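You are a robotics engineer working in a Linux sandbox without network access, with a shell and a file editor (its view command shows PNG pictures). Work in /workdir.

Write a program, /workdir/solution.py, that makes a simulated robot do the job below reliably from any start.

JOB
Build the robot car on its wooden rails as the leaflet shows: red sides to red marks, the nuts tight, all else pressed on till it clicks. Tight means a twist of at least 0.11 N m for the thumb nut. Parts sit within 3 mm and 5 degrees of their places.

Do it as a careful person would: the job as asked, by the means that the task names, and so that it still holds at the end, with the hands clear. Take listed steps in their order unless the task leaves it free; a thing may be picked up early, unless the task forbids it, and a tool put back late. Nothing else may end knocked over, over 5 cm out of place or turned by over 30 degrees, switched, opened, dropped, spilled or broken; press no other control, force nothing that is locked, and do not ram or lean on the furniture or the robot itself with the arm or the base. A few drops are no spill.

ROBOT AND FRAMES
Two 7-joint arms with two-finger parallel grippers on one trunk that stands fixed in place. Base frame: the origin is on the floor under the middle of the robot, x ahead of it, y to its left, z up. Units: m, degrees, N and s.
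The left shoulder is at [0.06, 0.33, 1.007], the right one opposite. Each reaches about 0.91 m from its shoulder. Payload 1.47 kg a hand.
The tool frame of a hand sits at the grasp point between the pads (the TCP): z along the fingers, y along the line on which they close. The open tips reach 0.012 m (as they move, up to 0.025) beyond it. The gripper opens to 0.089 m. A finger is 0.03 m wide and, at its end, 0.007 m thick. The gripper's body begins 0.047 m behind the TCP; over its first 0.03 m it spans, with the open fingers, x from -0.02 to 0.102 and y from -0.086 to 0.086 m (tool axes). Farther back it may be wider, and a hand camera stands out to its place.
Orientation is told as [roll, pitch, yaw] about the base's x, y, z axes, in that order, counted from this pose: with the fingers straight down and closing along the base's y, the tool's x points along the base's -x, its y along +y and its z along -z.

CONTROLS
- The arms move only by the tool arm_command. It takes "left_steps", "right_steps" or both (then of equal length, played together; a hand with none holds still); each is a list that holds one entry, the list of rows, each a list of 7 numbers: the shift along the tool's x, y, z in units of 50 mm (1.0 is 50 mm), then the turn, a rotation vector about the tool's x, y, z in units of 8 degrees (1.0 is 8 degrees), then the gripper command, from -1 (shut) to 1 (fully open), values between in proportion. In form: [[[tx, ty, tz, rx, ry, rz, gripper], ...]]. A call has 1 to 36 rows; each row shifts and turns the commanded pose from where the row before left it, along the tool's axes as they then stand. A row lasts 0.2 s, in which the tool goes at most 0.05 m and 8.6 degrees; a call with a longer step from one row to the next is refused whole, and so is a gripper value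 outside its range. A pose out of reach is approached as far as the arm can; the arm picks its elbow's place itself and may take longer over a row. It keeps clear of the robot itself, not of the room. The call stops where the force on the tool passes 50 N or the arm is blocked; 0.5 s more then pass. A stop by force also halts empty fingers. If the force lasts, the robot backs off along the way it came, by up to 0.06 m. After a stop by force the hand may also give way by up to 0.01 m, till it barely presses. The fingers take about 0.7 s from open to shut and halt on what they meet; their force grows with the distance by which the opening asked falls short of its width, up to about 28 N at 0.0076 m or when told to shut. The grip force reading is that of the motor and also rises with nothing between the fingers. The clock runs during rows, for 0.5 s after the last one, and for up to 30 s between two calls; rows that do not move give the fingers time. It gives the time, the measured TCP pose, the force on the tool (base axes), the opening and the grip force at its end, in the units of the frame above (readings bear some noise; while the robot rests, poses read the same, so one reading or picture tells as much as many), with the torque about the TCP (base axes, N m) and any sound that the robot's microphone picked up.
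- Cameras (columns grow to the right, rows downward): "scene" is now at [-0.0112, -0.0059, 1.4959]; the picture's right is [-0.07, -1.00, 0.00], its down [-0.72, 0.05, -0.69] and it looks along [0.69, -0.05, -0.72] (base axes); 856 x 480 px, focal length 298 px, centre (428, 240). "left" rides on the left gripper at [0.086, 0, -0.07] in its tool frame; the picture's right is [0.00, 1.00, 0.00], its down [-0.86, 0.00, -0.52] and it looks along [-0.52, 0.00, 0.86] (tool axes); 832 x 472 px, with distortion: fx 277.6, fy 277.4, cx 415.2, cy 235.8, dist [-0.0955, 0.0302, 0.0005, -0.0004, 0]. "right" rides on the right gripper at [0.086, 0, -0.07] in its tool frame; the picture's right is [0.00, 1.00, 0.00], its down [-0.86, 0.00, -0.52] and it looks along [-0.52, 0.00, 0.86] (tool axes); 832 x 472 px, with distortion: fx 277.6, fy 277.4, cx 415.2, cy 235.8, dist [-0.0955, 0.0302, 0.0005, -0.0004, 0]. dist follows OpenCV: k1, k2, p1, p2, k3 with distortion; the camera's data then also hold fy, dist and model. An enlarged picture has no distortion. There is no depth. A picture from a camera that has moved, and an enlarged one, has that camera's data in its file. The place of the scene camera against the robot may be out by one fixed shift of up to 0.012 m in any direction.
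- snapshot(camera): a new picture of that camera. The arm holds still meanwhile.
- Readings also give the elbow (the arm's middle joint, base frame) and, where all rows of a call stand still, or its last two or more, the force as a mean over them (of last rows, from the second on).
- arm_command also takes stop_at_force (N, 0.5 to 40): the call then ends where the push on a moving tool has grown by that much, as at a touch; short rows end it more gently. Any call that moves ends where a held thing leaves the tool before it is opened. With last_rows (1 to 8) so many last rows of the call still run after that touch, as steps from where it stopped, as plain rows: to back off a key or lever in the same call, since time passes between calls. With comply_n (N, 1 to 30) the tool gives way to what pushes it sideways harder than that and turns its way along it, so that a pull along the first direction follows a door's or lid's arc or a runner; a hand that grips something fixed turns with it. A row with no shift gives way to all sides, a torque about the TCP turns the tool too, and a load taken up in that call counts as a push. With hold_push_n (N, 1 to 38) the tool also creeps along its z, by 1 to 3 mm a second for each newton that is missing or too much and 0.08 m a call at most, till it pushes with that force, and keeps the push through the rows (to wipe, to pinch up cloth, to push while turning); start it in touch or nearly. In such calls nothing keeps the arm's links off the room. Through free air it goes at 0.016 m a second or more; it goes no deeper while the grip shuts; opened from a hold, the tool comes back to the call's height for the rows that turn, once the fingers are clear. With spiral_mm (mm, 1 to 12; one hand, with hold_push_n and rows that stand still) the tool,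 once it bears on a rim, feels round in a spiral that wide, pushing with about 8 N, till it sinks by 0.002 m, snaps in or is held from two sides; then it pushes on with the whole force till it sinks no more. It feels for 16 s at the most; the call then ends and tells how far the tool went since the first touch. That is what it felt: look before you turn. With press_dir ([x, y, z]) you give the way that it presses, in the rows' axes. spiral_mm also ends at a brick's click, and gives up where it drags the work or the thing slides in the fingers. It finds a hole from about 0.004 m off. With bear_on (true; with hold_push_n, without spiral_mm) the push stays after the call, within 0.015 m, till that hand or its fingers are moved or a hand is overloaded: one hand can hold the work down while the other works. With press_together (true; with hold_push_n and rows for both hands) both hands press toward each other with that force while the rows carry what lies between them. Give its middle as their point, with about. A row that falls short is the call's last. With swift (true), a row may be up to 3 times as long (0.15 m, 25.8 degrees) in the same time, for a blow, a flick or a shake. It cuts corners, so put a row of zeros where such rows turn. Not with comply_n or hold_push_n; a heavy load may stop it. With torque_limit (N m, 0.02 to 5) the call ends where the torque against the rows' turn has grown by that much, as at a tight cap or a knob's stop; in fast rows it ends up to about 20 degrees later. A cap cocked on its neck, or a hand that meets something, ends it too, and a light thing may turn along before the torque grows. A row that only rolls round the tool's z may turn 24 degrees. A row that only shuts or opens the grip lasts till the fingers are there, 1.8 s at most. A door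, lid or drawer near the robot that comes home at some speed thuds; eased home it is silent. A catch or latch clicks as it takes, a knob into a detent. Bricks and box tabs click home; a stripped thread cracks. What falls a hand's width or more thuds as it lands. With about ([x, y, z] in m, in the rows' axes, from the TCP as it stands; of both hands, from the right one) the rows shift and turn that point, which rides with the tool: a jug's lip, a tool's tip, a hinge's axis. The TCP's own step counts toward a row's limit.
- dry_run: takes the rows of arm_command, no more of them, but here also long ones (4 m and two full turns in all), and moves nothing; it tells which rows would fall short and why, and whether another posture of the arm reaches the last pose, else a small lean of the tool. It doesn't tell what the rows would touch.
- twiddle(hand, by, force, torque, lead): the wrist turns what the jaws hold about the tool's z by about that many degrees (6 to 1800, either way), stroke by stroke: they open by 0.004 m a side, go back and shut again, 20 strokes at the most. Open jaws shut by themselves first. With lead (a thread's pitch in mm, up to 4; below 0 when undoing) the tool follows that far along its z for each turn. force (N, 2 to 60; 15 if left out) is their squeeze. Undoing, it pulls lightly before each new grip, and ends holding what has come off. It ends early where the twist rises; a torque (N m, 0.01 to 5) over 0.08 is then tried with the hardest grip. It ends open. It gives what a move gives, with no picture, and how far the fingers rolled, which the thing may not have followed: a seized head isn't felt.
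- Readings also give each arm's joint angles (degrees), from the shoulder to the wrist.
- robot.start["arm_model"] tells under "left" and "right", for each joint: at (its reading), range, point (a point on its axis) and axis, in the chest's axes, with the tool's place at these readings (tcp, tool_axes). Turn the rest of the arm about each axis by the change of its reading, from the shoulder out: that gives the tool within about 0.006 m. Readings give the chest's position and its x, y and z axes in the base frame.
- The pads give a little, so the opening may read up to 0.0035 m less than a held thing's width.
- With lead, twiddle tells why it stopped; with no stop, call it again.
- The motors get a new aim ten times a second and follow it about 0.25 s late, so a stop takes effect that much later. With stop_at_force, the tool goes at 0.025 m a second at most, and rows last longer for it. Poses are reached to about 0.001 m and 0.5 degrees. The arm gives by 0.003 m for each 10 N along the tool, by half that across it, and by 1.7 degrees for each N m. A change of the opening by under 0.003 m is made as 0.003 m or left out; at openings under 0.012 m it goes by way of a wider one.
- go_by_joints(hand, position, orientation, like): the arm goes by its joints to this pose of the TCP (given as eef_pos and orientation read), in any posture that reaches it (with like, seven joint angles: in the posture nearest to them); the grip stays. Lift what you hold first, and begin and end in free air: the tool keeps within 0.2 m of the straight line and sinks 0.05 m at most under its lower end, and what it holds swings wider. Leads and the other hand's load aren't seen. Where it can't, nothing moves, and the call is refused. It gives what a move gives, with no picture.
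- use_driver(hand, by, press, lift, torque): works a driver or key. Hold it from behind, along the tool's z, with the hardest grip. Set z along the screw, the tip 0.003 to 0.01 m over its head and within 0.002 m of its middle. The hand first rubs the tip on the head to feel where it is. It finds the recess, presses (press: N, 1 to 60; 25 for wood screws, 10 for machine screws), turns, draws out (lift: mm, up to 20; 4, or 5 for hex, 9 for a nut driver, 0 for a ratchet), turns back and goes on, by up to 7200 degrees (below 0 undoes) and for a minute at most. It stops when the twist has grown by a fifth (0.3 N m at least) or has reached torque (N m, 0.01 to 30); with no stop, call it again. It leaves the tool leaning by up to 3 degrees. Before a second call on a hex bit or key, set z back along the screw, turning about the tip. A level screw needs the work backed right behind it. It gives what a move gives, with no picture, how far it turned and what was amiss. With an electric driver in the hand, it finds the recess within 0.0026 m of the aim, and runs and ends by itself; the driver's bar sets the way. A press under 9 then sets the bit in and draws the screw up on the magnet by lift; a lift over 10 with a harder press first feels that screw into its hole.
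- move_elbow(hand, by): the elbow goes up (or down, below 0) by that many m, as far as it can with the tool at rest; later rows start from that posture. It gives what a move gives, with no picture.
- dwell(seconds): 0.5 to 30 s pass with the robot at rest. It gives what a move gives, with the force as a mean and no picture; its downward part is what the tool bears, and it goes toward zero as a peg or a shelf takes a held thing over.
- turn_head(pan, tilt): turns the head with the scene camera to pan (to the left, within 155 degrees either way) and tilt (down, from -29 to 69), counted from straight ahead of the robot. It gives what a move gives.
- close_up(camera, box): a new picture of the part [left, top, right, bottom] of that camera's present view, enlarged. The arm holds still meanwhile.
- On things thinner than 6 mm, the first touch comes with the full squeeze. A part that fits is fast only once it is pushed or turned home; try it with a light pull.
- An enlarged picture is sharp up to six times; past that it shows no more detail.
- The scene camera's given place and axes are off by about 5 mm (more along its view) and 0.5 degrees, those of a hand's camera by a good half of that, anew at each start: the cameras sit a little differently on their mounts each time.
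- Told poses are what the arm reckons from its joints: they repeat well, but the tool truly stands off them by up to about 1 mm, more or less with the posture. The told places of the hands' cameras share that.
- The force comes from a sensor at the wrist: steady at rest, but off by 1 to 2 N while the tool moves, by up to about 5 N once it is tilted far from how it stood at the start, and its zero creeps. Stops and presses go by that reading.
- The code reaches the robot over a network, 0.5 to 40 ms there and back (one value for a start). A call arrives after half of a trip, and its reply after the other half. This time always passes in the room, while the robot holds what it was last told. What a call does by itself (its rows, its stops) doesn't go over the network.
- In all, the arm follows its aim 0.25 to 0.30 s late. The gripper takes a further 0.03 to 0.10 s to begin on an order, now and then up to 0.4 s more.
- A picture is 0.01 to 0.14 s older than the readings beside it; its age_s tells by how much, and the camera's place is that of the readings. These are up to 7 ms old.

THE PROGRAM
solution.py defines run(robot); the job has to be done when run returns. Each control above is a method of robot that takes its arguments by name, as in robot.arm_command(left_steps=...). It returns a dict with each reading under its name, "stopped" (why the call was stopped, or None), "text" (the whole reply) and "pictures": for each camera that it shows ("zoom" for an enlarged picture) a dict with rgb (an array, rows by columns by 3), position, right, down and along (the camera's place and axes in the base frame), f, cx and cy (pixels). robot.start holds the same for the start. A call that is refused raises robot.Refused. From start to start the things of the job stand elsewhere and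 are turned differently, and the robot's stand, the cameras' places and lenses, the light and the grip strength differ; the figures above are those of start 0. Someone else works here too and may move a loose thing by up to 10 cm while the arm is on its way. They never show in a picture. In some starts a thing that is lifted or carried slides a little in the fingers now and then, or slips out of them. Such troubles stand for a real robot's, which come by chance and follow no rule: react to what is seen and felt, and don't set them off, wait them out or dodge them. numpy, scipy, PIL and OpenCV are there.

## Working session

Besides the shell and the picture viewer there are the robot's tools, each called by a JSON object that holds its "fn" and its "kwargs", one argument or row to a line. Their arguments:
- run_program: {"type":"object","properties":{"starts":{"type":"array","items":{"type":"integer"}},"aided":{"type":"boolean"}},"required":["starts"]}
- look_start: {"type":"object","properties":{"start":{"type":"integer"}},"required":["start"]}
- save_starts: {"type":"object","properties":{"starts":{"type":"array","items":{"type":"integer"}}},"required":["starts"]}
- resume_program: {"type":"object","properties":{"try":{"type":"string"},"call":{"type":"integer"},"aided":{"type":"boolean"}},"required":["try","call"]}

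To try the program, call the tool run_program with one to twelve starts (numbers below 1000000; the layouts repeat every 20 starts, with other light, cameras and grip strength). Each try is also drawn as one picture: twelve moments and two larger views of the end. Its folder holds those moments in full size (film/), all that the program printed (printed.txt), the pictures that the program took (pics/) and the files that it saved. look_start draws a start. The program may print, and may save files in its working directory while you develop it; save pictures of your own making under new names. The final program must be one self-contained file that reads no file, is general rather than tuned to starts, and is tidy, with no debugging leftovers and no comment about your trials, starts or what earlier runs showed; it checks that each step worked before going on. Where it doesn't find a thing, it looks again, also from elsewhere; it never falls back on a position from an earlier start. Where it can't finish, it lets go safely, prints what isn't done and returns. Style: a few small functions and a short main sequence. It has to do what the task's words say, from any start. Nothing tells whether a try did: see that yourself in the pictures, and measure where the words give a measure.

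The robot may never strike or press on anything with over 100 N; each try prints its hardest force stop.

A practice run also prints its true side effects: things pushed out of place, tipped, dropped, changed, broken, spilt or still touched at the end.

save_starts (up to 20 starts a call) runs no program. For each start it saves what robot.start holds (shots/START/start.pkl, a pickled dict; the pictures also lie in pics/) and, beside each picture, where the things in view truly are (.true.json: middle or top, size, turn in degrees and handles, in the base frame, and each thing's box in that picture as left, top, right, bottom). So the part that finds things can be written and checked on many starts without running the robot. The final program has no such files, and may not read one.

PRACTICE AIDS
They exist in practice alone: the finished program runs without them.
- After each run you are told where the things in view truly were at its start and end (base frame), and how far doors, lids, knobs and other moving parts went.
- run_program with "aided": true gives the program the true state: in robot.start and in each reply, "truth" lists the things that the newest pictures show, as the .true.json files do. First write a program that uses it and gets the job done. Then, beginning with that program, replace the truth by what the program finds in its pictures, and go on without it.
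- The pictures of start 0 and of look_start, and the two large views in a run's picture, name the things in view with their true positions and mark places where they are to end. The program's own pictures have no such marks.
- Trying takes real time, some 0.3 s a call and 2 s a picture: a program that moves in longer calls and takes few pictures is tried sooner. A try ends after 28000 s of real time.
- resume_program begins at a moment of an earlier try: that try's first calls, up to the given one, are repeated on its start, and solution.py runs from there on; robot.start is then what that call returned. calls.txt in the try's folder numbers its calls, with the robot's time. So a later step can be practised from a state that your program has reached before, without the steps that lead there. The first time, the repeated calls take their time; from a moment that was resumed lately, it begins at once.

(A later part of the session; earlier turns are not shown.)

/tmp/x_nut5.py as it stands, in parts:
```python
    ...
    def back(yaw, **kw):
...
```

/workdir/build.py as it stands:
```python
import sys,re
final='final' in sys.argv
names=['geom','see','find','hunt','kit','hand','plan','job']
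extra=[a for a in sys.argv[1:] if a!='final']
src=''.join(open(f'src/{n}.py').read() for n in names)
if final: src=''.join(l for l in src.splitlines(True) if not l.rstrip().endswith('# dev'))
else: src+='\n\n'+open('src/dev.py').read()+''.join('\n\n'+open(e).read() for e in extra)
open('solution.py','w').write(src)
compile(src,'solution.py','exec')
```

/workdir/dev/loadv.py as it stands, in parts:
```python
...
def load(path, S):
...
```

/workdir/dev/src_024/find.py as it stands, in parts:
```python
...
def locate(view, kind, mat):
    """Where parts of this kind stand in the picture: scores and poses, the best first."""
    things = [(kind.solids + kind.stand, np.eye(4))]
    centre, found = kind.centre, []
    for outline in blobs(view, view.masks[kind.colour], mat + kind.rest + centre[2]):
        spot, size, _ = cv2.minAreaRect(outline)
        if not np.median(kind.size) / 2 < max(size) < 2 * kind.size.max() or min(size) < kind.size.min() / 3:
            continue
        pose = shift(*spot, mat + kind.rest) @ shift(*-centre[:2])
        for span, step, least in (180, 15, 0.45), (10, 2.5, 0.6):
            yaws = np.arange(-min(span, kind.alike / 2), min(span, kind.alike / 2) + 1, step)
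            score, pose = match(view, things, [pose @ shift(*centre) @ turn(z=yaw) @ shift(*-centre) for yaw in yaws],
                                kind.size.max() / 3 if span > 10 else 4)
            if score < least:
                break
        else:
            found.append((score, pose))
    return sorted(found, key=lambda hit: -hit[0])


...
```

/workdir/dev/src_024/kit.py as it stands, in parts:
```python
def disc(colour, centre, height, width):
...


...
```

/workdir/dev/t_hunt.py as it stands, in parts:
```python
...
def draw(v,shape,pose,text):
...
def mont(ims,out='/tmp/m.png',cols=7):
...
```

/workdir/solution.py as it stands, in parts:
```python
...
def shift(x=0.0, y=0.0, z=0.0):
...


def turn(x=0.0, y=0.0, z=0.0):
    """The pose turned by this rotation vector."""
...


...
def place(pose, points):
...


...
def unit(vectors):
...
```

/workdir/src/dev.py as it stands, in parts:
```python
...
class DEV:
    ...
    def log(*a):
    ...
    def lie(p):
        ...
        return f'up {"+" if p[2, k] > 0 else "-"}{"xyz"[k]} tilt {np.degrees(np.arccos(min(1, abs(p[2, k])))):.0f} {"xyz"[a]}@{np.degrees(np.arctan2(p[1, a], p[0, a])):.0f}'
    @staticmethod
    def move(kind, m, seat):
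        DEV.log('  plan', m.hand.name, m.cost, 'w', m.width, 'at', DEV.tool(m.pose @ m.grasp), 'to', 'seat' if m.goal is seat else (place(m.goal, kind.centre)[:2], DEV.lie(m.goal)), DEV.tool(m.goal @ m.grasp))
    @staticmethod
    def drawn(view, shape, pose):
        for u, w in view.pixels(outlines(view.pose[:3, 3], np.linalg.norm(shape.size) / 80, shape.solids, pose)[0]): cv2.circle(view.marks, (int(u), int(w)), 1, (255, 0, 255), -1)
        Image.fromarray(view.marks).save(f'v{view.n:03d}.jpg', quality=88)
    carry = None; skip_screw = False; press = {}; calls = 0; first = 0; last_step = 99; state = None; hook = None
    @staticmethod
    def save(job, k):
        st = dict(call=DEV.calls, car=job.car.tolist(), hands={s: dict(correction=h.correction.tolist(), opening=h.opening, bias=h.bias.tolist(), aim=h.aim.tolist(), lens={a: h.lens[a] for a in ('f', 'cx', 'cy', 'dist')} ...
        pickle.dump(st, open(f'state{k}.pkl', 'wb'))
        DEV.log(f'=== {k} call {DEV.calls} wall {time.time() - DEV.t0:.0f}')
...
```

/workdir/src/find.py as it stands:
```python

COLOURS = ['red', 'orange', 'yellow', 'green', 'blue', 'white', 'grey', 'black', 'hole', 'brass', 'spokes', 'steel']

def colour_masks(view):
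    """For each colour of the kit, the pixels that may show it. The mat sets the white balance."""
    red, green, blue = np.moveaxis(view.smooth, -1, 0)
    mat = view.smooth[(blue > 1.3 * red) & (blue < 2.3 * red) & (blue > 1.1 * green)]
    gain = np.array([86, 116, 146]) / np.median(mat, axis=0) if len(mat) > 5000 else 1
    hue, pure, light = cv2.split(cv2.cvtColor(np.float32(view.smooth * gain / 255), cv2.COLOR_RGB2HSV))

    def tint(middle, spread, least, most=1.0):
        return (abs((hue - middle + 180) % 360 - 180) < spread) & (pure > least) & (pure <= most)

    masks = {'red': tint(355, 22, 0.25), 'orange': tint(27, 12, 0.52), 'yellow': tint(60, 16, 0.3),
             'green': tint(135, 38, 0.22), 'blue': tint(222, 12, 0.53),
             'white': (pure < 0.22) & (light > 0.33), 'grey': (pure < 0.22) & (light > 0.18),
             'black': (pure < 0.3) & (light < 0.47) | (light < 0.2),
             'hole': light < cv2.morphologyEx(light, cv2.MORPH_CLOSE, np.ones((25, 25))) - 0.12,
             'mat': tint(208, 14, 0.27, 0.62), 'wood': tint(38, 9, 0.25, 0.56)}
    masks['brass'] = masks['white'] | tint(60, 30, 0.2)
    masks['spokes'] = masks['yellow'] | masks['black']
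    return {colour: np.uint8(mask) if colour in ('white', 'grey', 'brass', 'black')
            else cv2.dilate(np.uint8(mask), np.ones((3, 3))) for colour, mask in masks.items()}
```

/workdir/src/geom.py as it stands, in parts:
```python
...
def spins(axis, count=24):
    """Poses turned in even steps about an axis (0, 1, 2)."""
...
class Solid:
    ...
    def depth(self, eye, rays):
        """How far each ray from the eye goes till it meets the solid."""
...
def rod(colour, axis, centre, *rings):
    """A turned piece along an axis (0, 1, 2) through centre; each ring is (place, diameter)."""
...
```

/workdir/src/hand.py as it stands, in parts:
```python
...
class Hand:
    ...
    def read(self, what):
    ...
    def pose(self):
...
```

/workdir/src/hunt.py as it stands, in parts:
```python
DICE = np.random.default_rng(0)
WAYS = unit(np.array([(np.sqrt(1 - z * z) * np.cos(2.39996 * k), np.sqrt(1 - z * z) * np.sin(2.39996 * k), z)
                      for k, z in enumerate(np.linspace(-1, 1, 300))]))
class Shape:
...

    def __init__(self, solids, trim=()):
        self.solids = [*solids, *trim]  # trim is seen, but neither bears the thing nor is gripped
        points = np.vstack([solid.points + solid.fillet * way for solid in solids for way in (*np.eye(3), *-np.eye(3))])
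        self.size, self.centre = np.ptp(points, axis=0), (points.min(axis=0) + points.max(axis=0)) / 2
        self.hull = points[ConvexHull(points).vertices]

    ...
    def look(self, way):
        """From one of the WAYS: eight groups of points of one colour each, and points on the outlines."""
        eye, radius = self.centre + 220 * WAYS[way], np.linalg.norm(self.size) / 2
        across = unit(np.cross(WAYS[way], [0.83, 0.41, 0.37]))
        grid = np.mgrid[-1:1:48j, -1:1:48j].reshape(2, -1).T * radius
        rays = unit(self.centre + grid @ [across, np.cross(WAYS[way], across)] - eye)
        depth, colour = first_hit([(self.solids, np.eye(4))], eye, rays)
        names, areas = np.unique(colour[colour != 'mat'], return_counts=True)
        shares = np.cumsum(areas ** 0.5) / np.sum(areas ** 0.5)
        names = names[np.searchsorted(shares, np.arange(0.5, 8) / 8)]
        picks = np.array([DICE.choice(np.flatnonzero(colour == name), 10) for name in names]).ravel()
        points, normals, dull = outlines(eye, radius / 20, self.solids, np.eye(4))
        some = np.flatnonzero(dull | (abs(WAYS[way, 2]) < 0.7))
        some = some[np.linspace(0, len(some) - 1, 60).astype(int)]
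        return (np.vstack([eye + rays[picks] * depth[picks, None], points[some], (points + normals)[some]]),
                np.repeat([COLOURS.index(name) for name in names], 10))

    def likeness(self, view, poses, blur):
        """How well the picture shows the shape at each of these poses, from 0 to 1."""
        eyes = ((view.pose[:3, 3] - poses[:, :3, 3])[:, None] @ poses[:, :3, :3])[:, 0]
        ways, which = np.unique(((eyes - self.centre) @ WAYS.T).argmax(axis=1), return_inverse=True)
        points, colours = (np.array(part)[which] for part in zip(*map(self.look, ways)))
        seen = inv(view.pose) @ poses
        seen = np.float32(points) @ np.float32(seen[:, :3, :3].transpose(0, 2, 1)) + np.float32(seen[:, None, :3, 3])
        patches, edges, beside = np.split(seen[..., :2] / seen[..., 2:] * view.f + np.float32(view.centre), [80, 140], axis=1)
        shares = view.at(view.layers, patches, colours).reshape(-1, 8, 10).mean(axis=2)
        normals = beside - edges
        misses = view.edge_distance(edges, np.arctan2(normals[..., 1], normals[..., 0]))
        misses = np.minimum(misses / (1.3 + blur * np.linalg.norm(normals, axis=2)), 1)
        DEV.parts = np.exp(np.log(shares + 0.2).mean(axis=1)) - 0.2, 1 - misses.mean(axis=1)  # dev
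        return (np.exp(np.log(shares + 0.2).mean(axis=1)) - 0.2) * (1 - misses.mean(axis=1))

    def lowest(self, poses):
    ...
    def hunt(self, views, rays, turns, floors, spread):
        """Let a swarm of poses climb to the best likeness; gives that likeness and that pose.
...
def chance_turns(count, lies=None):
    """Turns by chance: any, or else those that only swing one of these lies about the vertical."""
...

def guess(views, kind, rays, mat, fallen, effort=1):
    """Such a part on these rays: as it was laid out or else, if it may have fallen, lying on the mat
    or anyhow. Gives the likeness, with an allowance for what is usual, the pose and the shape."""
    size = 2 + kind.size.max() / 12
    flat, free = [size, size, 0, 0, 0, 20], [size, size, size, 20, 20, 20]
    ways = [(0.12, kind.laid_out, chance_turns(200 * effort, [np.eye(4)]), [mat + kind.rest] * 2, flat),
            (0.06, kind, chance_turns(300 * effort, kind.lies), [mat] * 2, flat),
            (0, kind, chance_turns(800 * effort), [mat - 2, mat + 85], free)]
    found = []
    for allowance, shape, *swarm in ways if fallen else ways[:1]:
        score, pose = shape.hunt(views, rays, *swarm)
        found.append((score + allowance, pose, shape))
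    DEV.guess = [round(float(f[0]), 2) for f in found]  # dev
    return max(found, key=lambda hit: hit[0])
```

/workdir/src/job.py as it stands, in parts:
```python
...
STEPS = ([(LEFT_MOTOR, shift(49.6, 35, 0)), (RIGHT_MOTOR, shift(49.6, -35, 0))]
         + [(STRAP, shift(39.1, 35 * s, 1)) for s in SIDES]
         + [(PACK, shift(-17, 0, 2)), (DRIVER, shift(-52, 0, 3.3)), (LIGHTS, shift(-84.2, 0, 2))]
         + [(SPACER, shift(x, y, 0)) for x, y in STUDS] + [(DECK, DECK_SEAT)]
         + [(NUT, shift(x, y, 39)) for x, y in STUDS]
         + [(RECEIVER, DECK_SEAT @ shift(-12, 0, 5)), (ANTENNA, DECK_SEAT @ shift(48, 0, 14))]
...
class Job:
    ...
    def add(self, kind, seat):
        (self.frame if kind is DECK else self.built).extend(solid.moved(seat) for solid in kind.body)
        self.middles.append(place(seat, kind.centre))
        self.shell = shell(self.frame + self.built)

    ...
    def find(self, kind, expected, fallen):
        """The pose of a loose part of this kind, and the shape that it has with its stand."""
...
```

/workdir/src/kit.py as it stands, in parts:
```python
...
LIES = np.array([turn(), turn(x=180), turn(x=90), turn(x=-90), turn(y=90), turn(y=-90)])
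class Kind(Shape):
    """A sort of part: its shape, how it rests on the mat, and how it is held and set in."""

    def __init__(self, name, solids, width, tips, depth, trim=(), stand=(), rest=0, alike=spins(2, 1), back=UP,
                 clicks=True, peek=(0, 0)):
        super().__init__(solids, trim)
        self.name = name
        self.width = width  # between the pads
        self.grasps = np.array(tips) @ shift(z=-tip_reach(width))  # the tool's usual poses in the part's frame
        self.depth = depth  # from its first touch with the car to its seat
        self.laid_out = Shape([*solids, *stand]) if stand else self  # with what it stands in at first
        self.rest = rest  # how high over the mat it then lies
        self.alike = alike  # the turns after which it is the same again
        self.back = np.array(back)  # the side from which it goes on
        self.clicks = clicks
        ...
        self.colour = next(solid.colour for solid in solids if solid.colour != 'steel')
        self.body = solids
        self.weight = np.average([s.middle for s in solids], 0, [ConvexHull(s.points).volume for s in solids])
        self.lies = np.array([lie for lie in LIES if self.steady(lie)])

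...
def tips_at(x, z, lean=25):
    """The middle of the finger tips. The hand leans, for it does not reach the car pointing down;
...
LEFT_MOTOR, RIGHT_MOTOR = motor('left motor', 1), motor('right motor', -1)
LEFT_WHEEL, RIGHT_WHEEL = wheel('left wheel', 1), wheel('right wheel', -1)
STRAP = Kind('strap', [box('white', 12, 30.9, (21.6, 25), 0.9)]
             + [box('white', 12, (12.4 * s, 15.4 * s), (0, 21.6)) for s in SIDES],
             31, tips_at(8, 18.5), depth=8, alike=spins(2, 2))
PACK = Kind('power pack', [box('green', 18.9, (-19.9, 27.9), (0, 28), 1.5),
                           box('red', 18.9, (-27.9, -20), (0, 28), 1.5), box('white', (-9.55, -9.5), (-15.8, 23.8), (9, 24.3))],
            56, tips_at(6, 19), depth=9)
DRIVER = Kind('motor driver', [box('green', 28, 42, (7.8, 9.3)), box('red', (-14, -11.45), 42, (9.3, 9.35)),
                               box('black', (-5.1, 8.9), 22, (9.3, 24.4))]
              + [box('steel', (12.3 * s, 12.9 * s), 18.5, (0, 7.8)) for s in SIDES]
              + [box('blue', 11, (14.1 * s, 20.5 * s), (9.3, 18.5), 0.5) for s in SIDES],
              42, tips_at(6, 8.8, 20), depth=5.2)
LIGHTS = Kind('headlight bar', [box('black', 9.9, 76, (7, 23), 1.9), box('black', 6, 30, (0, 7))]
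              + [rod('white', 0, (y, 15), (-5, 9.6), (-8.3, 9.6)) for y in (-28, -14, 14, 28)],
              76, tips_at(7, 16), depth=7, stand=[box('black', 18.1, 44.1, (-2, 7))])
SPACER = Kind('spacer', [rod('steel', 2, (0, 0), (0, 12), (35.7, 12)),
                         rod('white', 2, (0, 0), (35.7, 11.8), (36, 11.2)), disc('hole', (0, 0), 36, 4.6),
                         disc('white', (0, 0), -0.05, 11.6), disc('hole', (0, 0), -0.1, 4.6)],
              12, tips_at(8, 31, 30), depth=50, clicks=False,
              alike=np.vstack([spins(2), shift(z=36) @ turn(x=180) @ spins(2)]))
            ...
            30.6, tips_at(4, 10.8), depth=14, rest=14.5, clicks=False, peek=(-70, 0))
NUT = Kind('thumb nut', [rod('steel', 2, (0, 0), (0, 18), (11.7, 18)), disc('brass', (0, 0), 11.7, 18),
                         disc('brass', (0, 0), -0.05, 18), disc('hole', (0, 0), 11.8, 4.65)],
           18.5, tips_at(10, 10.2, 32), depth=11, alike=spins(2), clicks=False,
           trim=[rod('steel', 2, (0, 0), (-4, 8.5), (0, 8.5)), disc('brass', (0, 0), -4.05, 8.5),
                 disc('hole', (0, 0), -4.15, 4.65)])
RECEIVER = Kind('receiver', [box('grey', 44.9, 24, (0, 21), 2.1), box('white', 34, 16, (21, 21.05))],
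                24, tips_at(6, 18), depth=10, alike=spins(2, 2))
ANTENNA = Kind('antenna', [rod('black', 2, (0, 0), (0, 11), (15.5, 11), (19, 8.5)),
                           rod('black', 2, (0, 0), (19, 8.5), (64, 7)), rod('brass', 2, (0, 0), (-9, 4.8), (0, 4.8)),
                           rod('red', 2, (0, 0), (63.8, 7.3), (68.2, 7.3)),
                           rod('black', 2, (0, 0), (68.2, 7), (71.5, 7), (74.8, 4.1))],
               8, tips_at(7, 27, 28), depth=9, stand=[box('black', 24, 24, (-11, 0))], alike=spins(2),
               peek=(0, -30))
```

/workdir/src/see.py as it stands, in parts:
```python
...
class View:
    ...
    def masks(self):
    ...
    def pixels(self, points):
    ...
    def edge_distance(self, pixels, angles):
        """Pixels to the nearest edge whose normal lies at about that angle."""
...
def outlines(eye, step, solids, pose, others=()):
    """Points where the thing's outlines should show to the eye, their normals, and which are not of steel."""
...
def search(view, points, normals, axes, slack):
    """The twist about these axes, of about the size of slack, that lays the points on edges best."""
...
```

```bash
cd /workdir; python3 - <<'E'
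s=open('src/hunt.py').read()
s=s.replace('''        """From one of the WAYS: eight groups of points of one colour each, and points on the outlines."""''','''        """From one of the WAYS: eight groups of points of one colour each, points on the outlines,
        and a weight that favours the look which accounts for more edges."""''')
s=s.replace('''        some = some[np.linspace(0, len(some) - 1, 60).astype(int)]
        return (np.vstack([eye + rays[picks] * depth[picks, None], points[some], (points + normals)[some]]),
                np.repeat([COLOURS.index(name) for name in names], 10))''','''        weight, some = (len(some) / 150) ** DEV.power, some[np.linspace(0, len(some) - 1, 60).astype(int)]
        return (np.vstack([eye + rays[picks] * depth[picks, None], points[some], (points + normals)[some]]),
                np.repeat([COLOURS.index(name) for name in names], 10), weight)''')
s=s.replace("points, colours = (np.array","points, colours, weights = (np.array")
s=s.replace("1 - misses.mean(axis=1)  # dev","1 - misses.mean(axis=1), weights  # dev")
s=s.replace("return (np.exp(np.log(shares + 0.2).mean(axis=1)) - 0.2) * (1 - misses.mean(axis=1))","return weights * (np.exp(np.log(shares + 0.2).mean(axis=1)) - 0.2) * (1 - misses.mean(axis=1))")
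open('src/hunt.py','w').write(s)
s=open('src/dev.py').read()
s=s.replace("    carry = None;","    power = 0.25; carry = None;")
open('src/dev.py','w').write(s)
E
python3 build.py; cat > dev/cases.py <<'E'
# builds dev/cases.pkl: name -> dict(d, views, kind step, centre, mat, ref)
import sys,re,os; sys.path.insert(0,'/workdir/dev')
from t_hunt import *
P='/workdir/dev/cases.pkl'
def loadcases(): return pickle.load(open(P,'rb')) if os.path.exists(P) else {}
def views_of(c): return [load(f"{c['d']}/v{n:03d}.pkl",S) for n in c['views']]
def heavy(c,tries=3):
    kind=STEPS[c['k']][0]; views=views_of(c); best=[]
    rays=np.array([(views[0].pose[:3,3],c['centre']+m) for m in DICE.normal(0,3,(200,3))])
    for turns in [chance_turns(4000) for _ in range(tries)]+[chance_turns(500,[l]) for l in LIES]:
        low=c['centre'][2]-kind.size.max()*.6, c['centre'][2]-kind.size.min()*.3
        best.append(kind.hunt(views,rays,turns,(max(c['mat']-2,low[0]),max(c['mat']+1,low[1])),[4,4,4,20,20,20]))
    return max(best,key=lambda b:b[0])
if __name__=='__main__':
    C=loadcases()
    for f in sorted(glob.glob('/workdir/runs/025*/drop*.pkl')):
        r=pickle.load(open(f,'rb')); d=f.rsplit('/',1)[0]
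        if len(r['close'])<2 or r['k']>15: continue
        C.setdefault('25_'+d.split('start')[1]+':'+str(r['k']),dict(d=d,views=r['close'],k=r['k'],centre=r['centre'],mat=r['car'][2,3]-33))
    for pre in sys.argv[1:]:
      for d in glob.glob(f'/workdir/runs/{pre}*'):
        for l in open(d+'/log.txt'):
            m=re.search(r'=== (\d+)',l)
            if m: k=int(m.group(1))
            m=re.search(r'inspect (\d+) \[.*?\] \[(.*?)\] (.*)',l)
            if m:
                n=int(m.group(1)); c=np.array(m.group(2).split(),float)
                if k==18 and n>182 and '029_start4' in d: continue
                C.setdefault(f"{d.split('/')[-1][1:3]}_{d.split('start')[1]}:{k}:{n}",dict(d=d,views=[n,n+1],k=k,centre=c,mat=751.))
    ims=[]
    for name,c in C.items():
        if 'ref' in c: continue
        kind=STEPS[c['k']][0]; sc,c['ref']=heavy(c); v=views_of(c)[0]; kind.likeness(v,c['ref'][None],.74)
        print(f"{name:14s} {kind.name:13s} {sc:.2f} col {DEV.parts[0][0]:.2f} edge {DEV.parts[1][0]:.2f} w {DEV.parts[2][0]:.2f}",DEV.lie(c['ref']),f"low {kind.lowest(c['ref'])-c['mat']:.0f}")
        if name.startswith('25') or abs(c['ref'][2,2]-1)>.02: ims.append(draw(v,kind,c['ref'],f"{name} {sc:.2f} {DEV.lie(c['ref'])}"))
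    pickle.dump(C,open(P,'wb'))
    if ims: mont(ims)
E
time python3 dev/cases.py 029_start4
```

```text
25_11:11       upper deck    0.68 col 0.92 edge 0.84 w 1.03 up +z tilt 0 x@-0 low 15
25_11:5        motor driver  0.89 col 0.94 edge 0.87 w 1.08 up +z tilt 12 x@1 low 33
25_11:7        spacer        0.67 col 1.00 edge 0.94 w 0.76 up -z tilt 6 x@-106 low 0
25_11:8        spacer        0.58 col 0.90 edge 0.67 w 0.93 up -x tilt 1 z@-104 low -1
25_12:11       upper deck    0.68 col 0.91 edge 0.68 w 1.01 up +z tilt 30 x@12 low 8
25_12:15       thumb nut     0.68 col 1.00 edge 0.79 w 0.91 up +z tilt 8 x@38 low -1
25_12:9        spacer        0.68 col 0.93 edge 0.97 w 0.76 up -z tilt 5 x@-168 low -0
25_15:11       upper deck    0.67 col 0.97 edge 0.65 w 0.97 up +z tilt 40 x@2 low 1
25_15:13       thumb nut     0.63 col 0.97 edge 0.79 w 0.93 up -z tilt 0 x@-110 low -2
25_15:3        strap         0.71 col 0.99 edge 0.83 w 0.84 up -y tilt 0 z@-87 low 0
25_16:1        right motor   0.61 col 0.90 edge 0.76 w 0.88 up +z tilt 3 x@-1 low -1
25_16:10       spacer        0.64 col 0.95 edge 0.72 w 0.93 up -y tilt 0 z@172 low -2
25_16:11       upper deck    0.67 col 0.65 edge 0.78 w 1.03 up +z tilt 26 x@3 low 2
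25_16:15       thumb nut     0.74 col 0.97 edge 0.82 w 0.91 up +z tilt 4 x@3 low -1
25_16:6        headlight bar 0.70 col 0.90 edge 0.80 w 1.00 up -x tilt 6 z@-4 low -1
25_16:8        spacer        0.67 col 0.95 edge 0.93 w 0.76 up -z tilt 3 x@-136 low -1
25_17:10       spacer        0.76 col 0.98 edge 0.85 w 0.93 up -x tilt 28 z@157 low -1
25_17:15       thumb nut     0.73 col 1.00 edge 0.82 w 0.91 up +z tilt 6 x@-173 low -1
25_17:4        power pack    0.83 col 0.95 edge 0.88 w 1.02 up -x tilt 27 z@-14 low 38
25_17:7        spacer        0.65 col 0.93 edge 0.90 w 0.76 up +z tilt 7 x@123 low -0
25_17:9        spacer        0.67 col 0.94 edge 0.94 w 0.76 up -z tilt 2 x@40 low 0
25_8:2         strap         0.72 col 0.95 edge 0.83 w 0.87 up +z tilt 2 x@1 low -1
25_8:5         motor driver  0.82 col 0.86 edge 0.82 w 1.04 up +z tilt 37 x@-1 low 33
25_8:8         spacer        0.61 col 0.95 edge 0.91 w 0.76 up -z tilt 13 x@-66 low 5
29_4:0:10      left motor    0.76 col 0.97 edge 0.93 w 0.86 up +z tilt 1 x@0 low -0
29_4:1:18      right motor   0.72 col 0.89 edge 0.91 w 0.86 up +z tilt 1 x@0 low -0
29_4:2:26      strap         0.79 col 1.00 edge 0.95 w 0.86 up +z tilt 1 x@-180 low 1
29_4:3:33      strap         0.76 col 0.95 edge 0.86 w 0.88 up +z tilt 1 x@180 low 0
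29_4:4:40      power pack    0.69 col 0.94 edge 0.88 w 0.83 up +z tilt 0 x@0 low 0
29_4:4:47      power pack    0.69 col 0.94 edge 0.87 w 0.83 up +z tilt 0 x@1 low -0
29_4:5:54      motor driver  0.84 col 0.82 edge 0.83 w 1.10 up +z tilt 2 x@0 low 2
29_4:6:61      headlight bar 0.77 col 0.99 edge 0.87 w 0.88 up -z tilt 1 x@-0 low 9
29_4:7:68      spacer        0.67 col 0.95 edge 0.93 w 0.76 up -z tilt 3 x@-113 low -1
29_4:8:76      spacer        0.65 col 0.87 edge 0.91 w 0.76 up -z tilt 6 x@48 low -1
29_4:9:84      spacer        0.66 col 0.93 edge 0.90 w 0.76 up -z tilt 4 x@46 low 0
29_4:10:92     spacer        0.66 col 0.99 edge 0.96 w 0.76 up -z tilt 8 x@157 low -1
29_4:11:100    upper deck    0.71 col 0.71 edge 0.87 w 1.03 up +z tilt 1 x@-0 low 14
29_4:12:108    thumb nut     0.73 col 1.00 edge 0.80 w 0.91 up +z tilt 6 x@-100 low -1
29_4:13:115    thumb nut     0.73 col 1.00 edge 0.82 w 0.91 up +z tilt 6 x@113 low -2
29_4:14:122    thumb nut     0.74 col 1.00 edge 0.81 w 0.91 up +z tilt 4 x@134 low -1
29_4:15:129    thumb nut     0.74 col 1.00 edge 0.84 w 0.91 up +z tilt 6 x@-0 low -2
29_4:16:136    receiver      0.93 col 0.96 edge 0.95 w 1.02 up +z tilt 0 x@-180 low 1
29_4:16:142    receiver      0.66 col 0.86 edge 0.84 w 0.81 up -x tilt 0 z@15 low -0
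29_4:16:151    receiver      0.64 col 0.86 edge 0.90 w 0.81 up -x tilt 1 z@16 low -1
29_4:16:161    receiver      0.78 col 0.97 edge 0.87 w 0.88 up -z tilt 0 x@-164 low -0
29_4:16:167    receiver      0.66 col 0.86 edge 0.86 w 0.81 up -x tilt 0 z@15 low 0
29_4:17:174    antenna       0.57 col 0.94 edge 0.86 w 0.70 up +z tilt 0 x@-1 low 2
29_4:18:181    left wheel    0.58 col 0.96 edge 0.77 w 0.85 up -z tilt 14 x@-179 low -1
real	8m34.432s
user	10m38.406s
sys	0m2.236s
```

View /tmp/m.png

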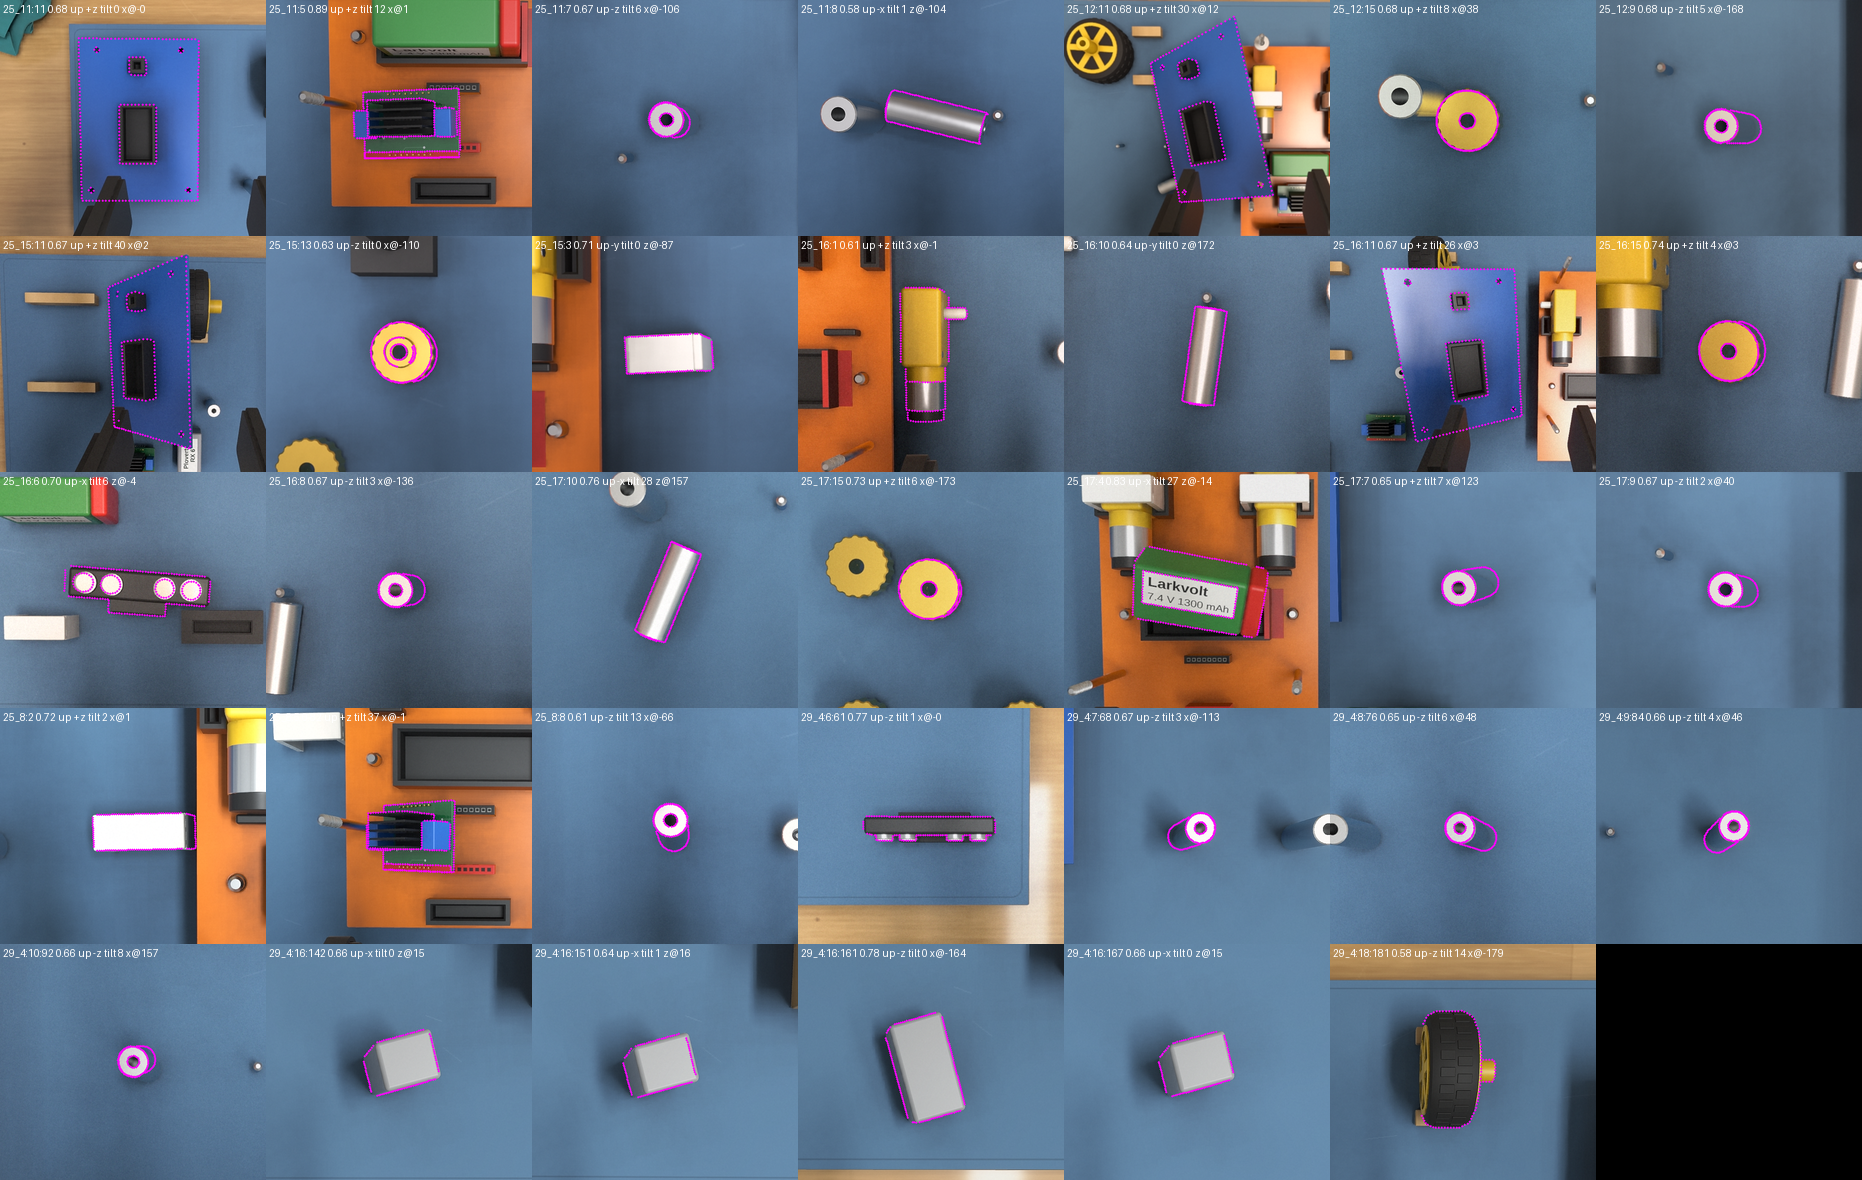

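```bash
cd /workdir; python3 - <<'E'
s=open('src/hunt.py').read()
a=s.index("def guess(")
s=s[:a]+'''def guess(views, kind, rays, mat, effort, fallen=True):
    """Such a part on these rays: as it was laid out or else, if it may have fallen, lying on the mat
    or anyhow. Gives the likeness, with an allowance for what is usual, the pose and the shape."""
    size = 2 + kind.size.max() / 12
    flat, free = [size, size, 0, 0, 0, 20], [size, size, size, 20, 20, 20]
    ways = [(0.08, kind.laid_out, chance_turns(200 * effort, [np.eye(4)]), [mat + kind.rest] * 2, flat),
            (0.06, kind, chance_turns(300 * effort, kind.lies), [mat] * 2, flat),
            (0, kind, chance_turns(800 * effort), [mat - 2, mat + 85], free)]
    found = []
    for allowance, shape, *swarm in ways if fallen else ways[:1]:
        score, pose = shape.hunt(views, rays, *swarm)
        found.append((score + allowance, pose, shape))
    DEV.guess = [round(float(f[0]), 2) for f in found]  # dev
    return max(found, key=lambda hit: hit[0])


def rays_about(eye, point):
    return np.array([(eye, point + miss) for miss in DICE.normal(0, 3, (200, 3))])


def identify(views, kind, eye, middle, mat):
    """A thorough guess at a part that was seen from the eye; a second one starts where the first ends."""
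    first = guess(views, kind, rays_about(eye, middle), mat, 2)
    DEV.guess1 = DEV.guess  # dev
    middle = place(first[1], kind.centre)
    second = guess(views, kind, rays_about(views[0].pose[:3, 3], middle), mat, 4, middle=middle)
    return max(first, second, key=lambda hit: hit[0])
'''
s=s.replace("def guess(views, kind, rays, mat, effort, fallen=True):","def guess(views, kind, rays, mat, effort, fallen=True, middle=None):")
s=s.replace("(0, kind, chance_turns(800 * effort), [mat - 2, mat + 85], free)]","(0, kind, chance_turns(800 * effort), [mat - 2, mat + 85] if middle is None else np.fmax(mat - 2, middle[2] - np.array([kind.size.max() * 0.6, kind.size.min() * 0.2])), free)]")
open('src/hunt.py','w').write(s)
E
python3 build.py; cp solution.py /tmp/solution.py; cat > dev/bench.py <<'E'
import sys,os; os.environ['OMP_NUM_THREADS']=os.environ['OPENBLAS_NUM_THREADS']='1'; sys.path.insert(0,'/workdir/dev')
from cases import *
from multiprocessing import Pool
cv2.setNumThreads(1)
def err(kind,p,ref):
    pts=kind.hull[::max(1,len(kind.hull)//40)]
    al=kind.alike
    if len(al)>=24:
        ax=1 if kind.back[2]==0 else 2; fine=np.array([turn(*np.eye(3)[ax]*a) for a in range(0,15,3)]); al=(al[:,None]@fine).reshape(-1,4,4)
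    return min(np.linalg.norm(place(p@a,pts)-place(ref,pts),axis=1).max() for a in al)
def one(name):
    c=C[name]; kind=STEPS[c['k']][0]; views=views_of(c); t=time.time(); ref=c['ref']
    centre=place(ref,kind.centre); eye=np.array([680,-55+230*np.sign(centre[1]+55),1120.]); rng=np.random.default_rng()
    mid=centre+rng.normal(0,2,3)+unit(centre-eye)*rng.normal(0,10)
    sc,p,sh=identify(views,kind,eye,mid,c['mat'])
    e=err(kind,p,ref)
    return f"{'BAD' if e>3 else '   '} {name:13s} {kind.name:13s} {sc:.2f} err {e:.1f} {DEV.guess1} {DEV.guess} {DEV.lie(p)} | {DEV.lie(ref)} t {time.time()-t:.0f}",e,sc
C=loadcases()
if __name__=='__main__':
    names=[n for n in C if not sys.argv[1:] or any(re.search(a,n+' '+STEPS[C[n]['k']][0].name) for a in sys.argv[1:])]
    names.sort(key=lambda n:C[n]['k'])
    with Pool(2) as P_: R=P_.map(one,names,chunksize=6)
    for l,e,sc in R:
        if e>2 or sc<.68 or len(R)<10: print(l)
    print(len(R),'bad',sum(e>3 for _,e,_ in R))
E
python3 - <<'E'
import sys; sys.path.insert(0,'/workdir/dev')
from cases import *
C=loadcases()
for n,c in C.items():
    kind=STEPS[c['k']][0]
    if kind.name in('spacer','thumb nut','headlight bar') and abs(c['ref'][2,2])>.95:   # snap standing ones to upright
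        top=place(c['ref'],[0,0,0]); up=np.sign(c['ref'][2,2])
        if kind.name=='spacer': t=place(c['ref'],[0,0,36 if up>0 else 0]); c['ref']=shift(t[0],t[1],t[2]-36)
        elif kind.name=='headlight bar': m=place(c['ref'],[0,0,15]); c['ref']=shift(m[0],m[1],m[2]-15)
        elif up>0: t=place(c['ref'],[0,0,11.7]); c['ref']=shift(t[0],t[1],t[2]-11.7)
pickle.dump(C,open(P,'wb'))
E
time python3 dev/bench.py
```

```text
BAD 25_16:6       headlight bar 0.77 err 6.9 [0.31, 0.76, 0.57] [0.3, 0.77, 0.72] up -x tilt 0 z@-4 | up -x tilt 6 z@-4 t 7
BAD 25_11:8       spacer        0.73 err 49.1 [0.18, 0.6, 0.59] [0.73, 0.61, 0.58] up +z tilt 0 x@76 | up -x tilt 1 z@-104 t 8
BAD 25_8:8        spacer        0.59 err 6.1 [0.44, 0.42, 0.57] [0.44, 0.43, 0.59] up -z tilt 10 x@-52 | up +z tilt 0 x@0 t 5
    25_16:10      spacer        0.61 err 0.3 [0.17, 0.58, 0.6] [0.18, 0.57, 0.61] up -y tilt 12 z@172 | up -y tilt 0 z@172 t 4
    25_12:11      upper deck    0.67 err 1.3 [0.23, 0.24, 0.65] [0.23, 0.24, 0.67] up +z tilt 30 x@13 | up +z tilt 30 x@12 t 5
BAD 25_15:13      thumb nut     0.64 err 21.7 [0.61, 0.59, 0.64] [0.61, 0.59, 0.63] up +z tilt 3 x@164 | up -z tilt 0 x@-110 t 5
    29_4:18:181   left wheel    0.56 err 1.3 [0.55, 0.56, 0.52] [0.55, 0.56, 0.55] up -x tilt 0 z@0 | up -z tilt 14 x@-179 t 8
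48 bad 4
real	2m22.966s
user	4m2.850s
sys	0m1.639s
```

```bash
cd /workdir; cat > /tmp/t.py <<'E'
import sys; sys.path.insert(0,'/workdir/dev')
from cases import *
C=loadcases()
for name in ['25_15:13','25_16:15','29_4:12:108','29_4:13:115']:
    c=C[name]; views=views_of(c); m=place(c['ref'],[0,0,6])
    for label,w,hs in ('body',18,(8,16)),('collar',8.5,(9,19)),('hole',4.65,(8,19)):
        best=[]
        for h in np.arange(*hs,.25):
          for w2 in w*np.array([.92,.96,1,1.04,1.08]):
            a=np.linspace(0,2*np.pi,60,endpoint=False); ring=np.c_[np.cos(a),np.sin(a),0*a]
            g=np.array([(x,y,0) for x in np.arange(-2,2,.2) for y in np.arange(-2,2,.2)])
            pts=ring*w2/2+g[:,None]+[m[0],m[1],c['mat']+h]; s=0
            for v in views:
                px=v.pixels(pts); n=v.pixels(pts+ring)-px
                s=s+np.minimum(v.edge_distance(px,np.arctan2(n[...,1],n[...,0])),4).mean(axis=1)
            best.append((s.min()/2,h,w2))
        print(name,label,np.round(min(best),2))
ims=[Image.fromarray(v.rgb).crop((300,130,532,342)).resize((464,424),Image.LANCZOS) for n in ('25_15:13','25_16:15') for v in views_of(C[n])]
W=Image.new('RGB',(464*4,424)); [W.paste(i,(464*k,0)) for k,i in enumerate(ims)]; W.save('/tmp/m.png')
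E
python3 /tmp/t.py
```

```text
25_15:13 body [ 1.46  8.25 18.  ]
25_15:13 collar [ 0.47 11.75  8.84]
25_15:13 hole [ 0.52 11.25  4.65]
25_16:15 body [ 1.46 11.5  18.  ]
25_16:15 collar [ 3.28 11.5   7.82]
25_16:15 hole [ 0.21 11.75  4.65]
29_4:12:108 body [ 1.26 12.5  18.  ]
29_4:12:108 collar [ 3.26 12.25  7.82]
29_4:12:108 hole [ 0.38 12.    4.65]
29_4:13:115 body [ 1.26 11.5  18.  ]
29_4:13:115 collar [ 3.26 11.5   7.82]
29_4:13:115 hole [ 0.18 11.25  4.65]
```

View /tmp/m.png

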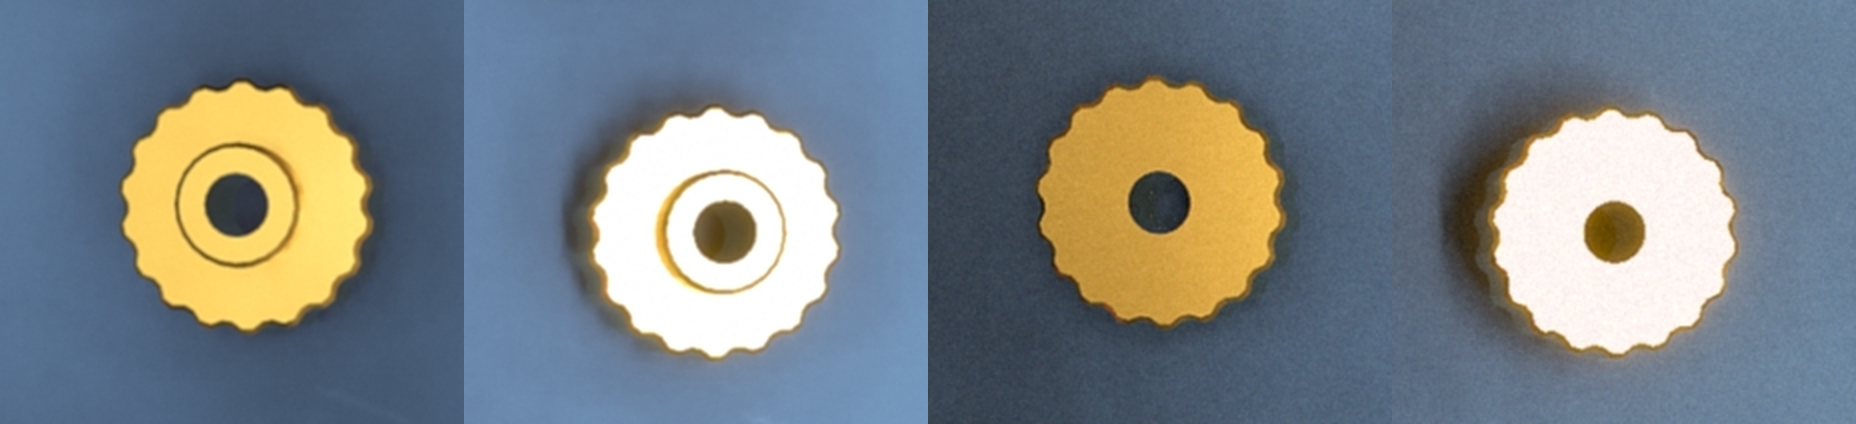

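```bash
cd /workdir; python3 - <<'E'
s=open('src/kit.py').read()
a=s.index("NUT = Kind("); b=s.index("RECEIVER = ")
s=s[:a]+'''NUT = Kind('thumb nut', [rod('steel', 2, (0, 0), (3.5, 18), (11.7, 18)), rod('steel', 2, (0, 0), (0, 8.8), (3.5, 8.8)),
                         disc('brass', (0, 0), 11.7, 18), disc('brass', (0, 0), 3.45, 18), disc('collar', (0, 0), -0.05, 8.8),
                         disc('hole', (0, 0), 11.75, 4.65), disc('hole', (0, 0), -0.1, 4.65)],
           18.5, tips_at(10, 10.2, 32), depth=11, alike=spins(2), clicks=False)
'''+s[b:]
s=s.replace("depth, trim=(), stand=()","depth, stand=()").replace("super().__init__(solids, trim)","super().__init__(solids)")
s=s.replace("        self.body = solids\n","")
open('src/kit.py','w').write(s)
s=open('src/hunt.py').read()
s=s.replace("""    def __init__(self, solids, trim=()):
        self.solids = [*solids, *trim]  # trim is seen, but neither bears the thing nor is gripped
""","""    def __init__(self, solids):
        self.solids = solids
""")
open('src/hunt.py','w').write(s)
s=open('src/find.py').read()
s=s.replace("'brass', 'spokes', 'steel']","'brass', 'collar', 'spokes', 'steel']").replace("masks['brass'] = masks['white']","masks['brass'] = masks['collar'] = masks['white']")
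open('src/find.py','w').write(s)
for f in 'plan','job':
    s=open(f'src/{f}.py').read(); s=s.replace('kind.body','kind.solids'); open(f'src/{f}.py','w').write(s)
E
python3 build.py; python3 - <<'E'
import sys; sys.path.insert(0,'/workdir/dev')
from cases import *
C=loadcases(); c=C['25_15:13']; c['ref']=shift(*c['ref'][:2,3],c['mat']+11.7)@turn(x=180); pickle.dump(C,open(P,'wb'))
E
python3 dev/bench.py nut; cat > dev/confuse.py <<'E'
from bench import *
KINDS=[LEFT_MOTOR,STRAP,PACK,DRIVER,LIGHTS,SPACER,NUT,RECEIVER,ANTENNA,LEFT_WHEEL]
def two(j):
    kind=KINDS[j]; out=[]
    for name in ['29_4:1:18','29_4:2:26','29_4:4:40','29_4:5:54','29_4:6:61','29_4:7:68','29_4:11:100','29_4:12:108','29_4:16:136','29_4:16:161','29_4:17:174','29_4:18:181','25_16:10','25_11:5']:
        c=C[name]; true=STEPS[c['k']][0]
        if true is kind: continue
        views=views_of(c); centre=place(c['ref'],true.centre)
        sc,p,sh=guess(views,kind,rays_about(views[0].pose[:3,3],centre),c['mat'],2)
        if sc>.38: out.append(f'{true.name}({name}) {sc:.2f} {DEV.lie(p)[:5]}')
    return f'{kind.name}: '+'; '.join(out)
if __name__=='__main__':
    with Pool(2) as P_: print('\n'.join(P_.map(two,range(len(KINDS)),chunksize=1)))
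E
time python3 dev/confuse.py
```

```text
    29_4:12:108   thumb nut     0.81 err 0.3 [0.81, 0.79, 0.72] [0.81, 0.79, 0.73] up +z tilt 0 x@81 | up +z tilt 0 x@0 t 8
    25_15:13      thumb nut     0.88 err 0.3 [0.61, 0.88, 0.81] [0.62, 0.88, 0.81] up -z tilt 0 x@14 | up -z tilt 0 x@0 t 5
    29_4:13:115   thumb nut     0.80 err 0.9 [0.8, 0.78, 0.73] [0.8, 0.79, 0.74] up +z tilt 0 x@-67 | up +z tilt 0 x@0 t 5
    29_4:14:122   thumb nut     0.81 err 1.0 [0.81, 0.79, 0.71] [0.81, 0.79, 0.74] up +z tilt 0 x@-111 | up +z tilt 0 x@0 t 6
    25_12:15      thumb nut     0.75 err 0.3 [0.75, 0.73, 0.67] [0.75, 0.74, 0.67] up +z tilt 0 x@-48 | up +z tilt 0 x@0 t 4
    25_16:15      thumb nut     0.81 err 0.2 [0.81, 0.79, 0.71] [0.81, 0.79, 0.73] up +z tilt 0 x@-54 | up +z tilt 0 x@0 t 5
    25_17:15      thumb nut     0.81 err 0.7 [0.81, 0.79, 0.72] [0.81, 0.79, 0.73] up +z tilt 0 x@-47 | up +z tilt 0 x@0 t 7
    29_4:15:129   thumb nut     0.79 err 0.9 [0.79, 0.76, 0.74] [0.79, 0.77, 0.74] up +z tilt 0 x@-109 | up +z tilt 0 x@0 t 5
8 bad 0
left motor: right motor(29_4:1:18) 0.83 up -z
strap: receiver(29_4:16:136) 0.56 up +z; receiver(29_4:16:161) 0.43 up +z
power pack: 
motor driver: 
headlight bar: 
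spacer: strap(29_4:2:26) 0.53 up +y; motor driver(29_4:5:54) 0.42 up +y; headlight bar(29_4:6:61) 0.49 up -y; upper deck(29_4:11:100) 0.41 up -x; receiver(29_4:16:136) 0.54 up +x; receiver(29_4:16:161) 0.41 up -y; motor driver(25_11:5) 0.46 up +x
thumb nut: right motor(29_4:1:18) 0.49 up +y; strap(29_4:2:26) 0.45 up +y; motor driver(29_4:5:54) 0.48 up -x; headlight bar(29_4:6:61) 0.54 up -y; receiver(29_4:16:136) 0.49 up -x; spacer(25_16:10) 0.39 up -y; motor driver(25_11:5) 0.46 up +y
receiver: upper deck(29_4:11:100) 0.41 up -y
antenna: 
left wheel: 
real	2m51.151s
user	5m25.618s
sys	0m1.877s
```

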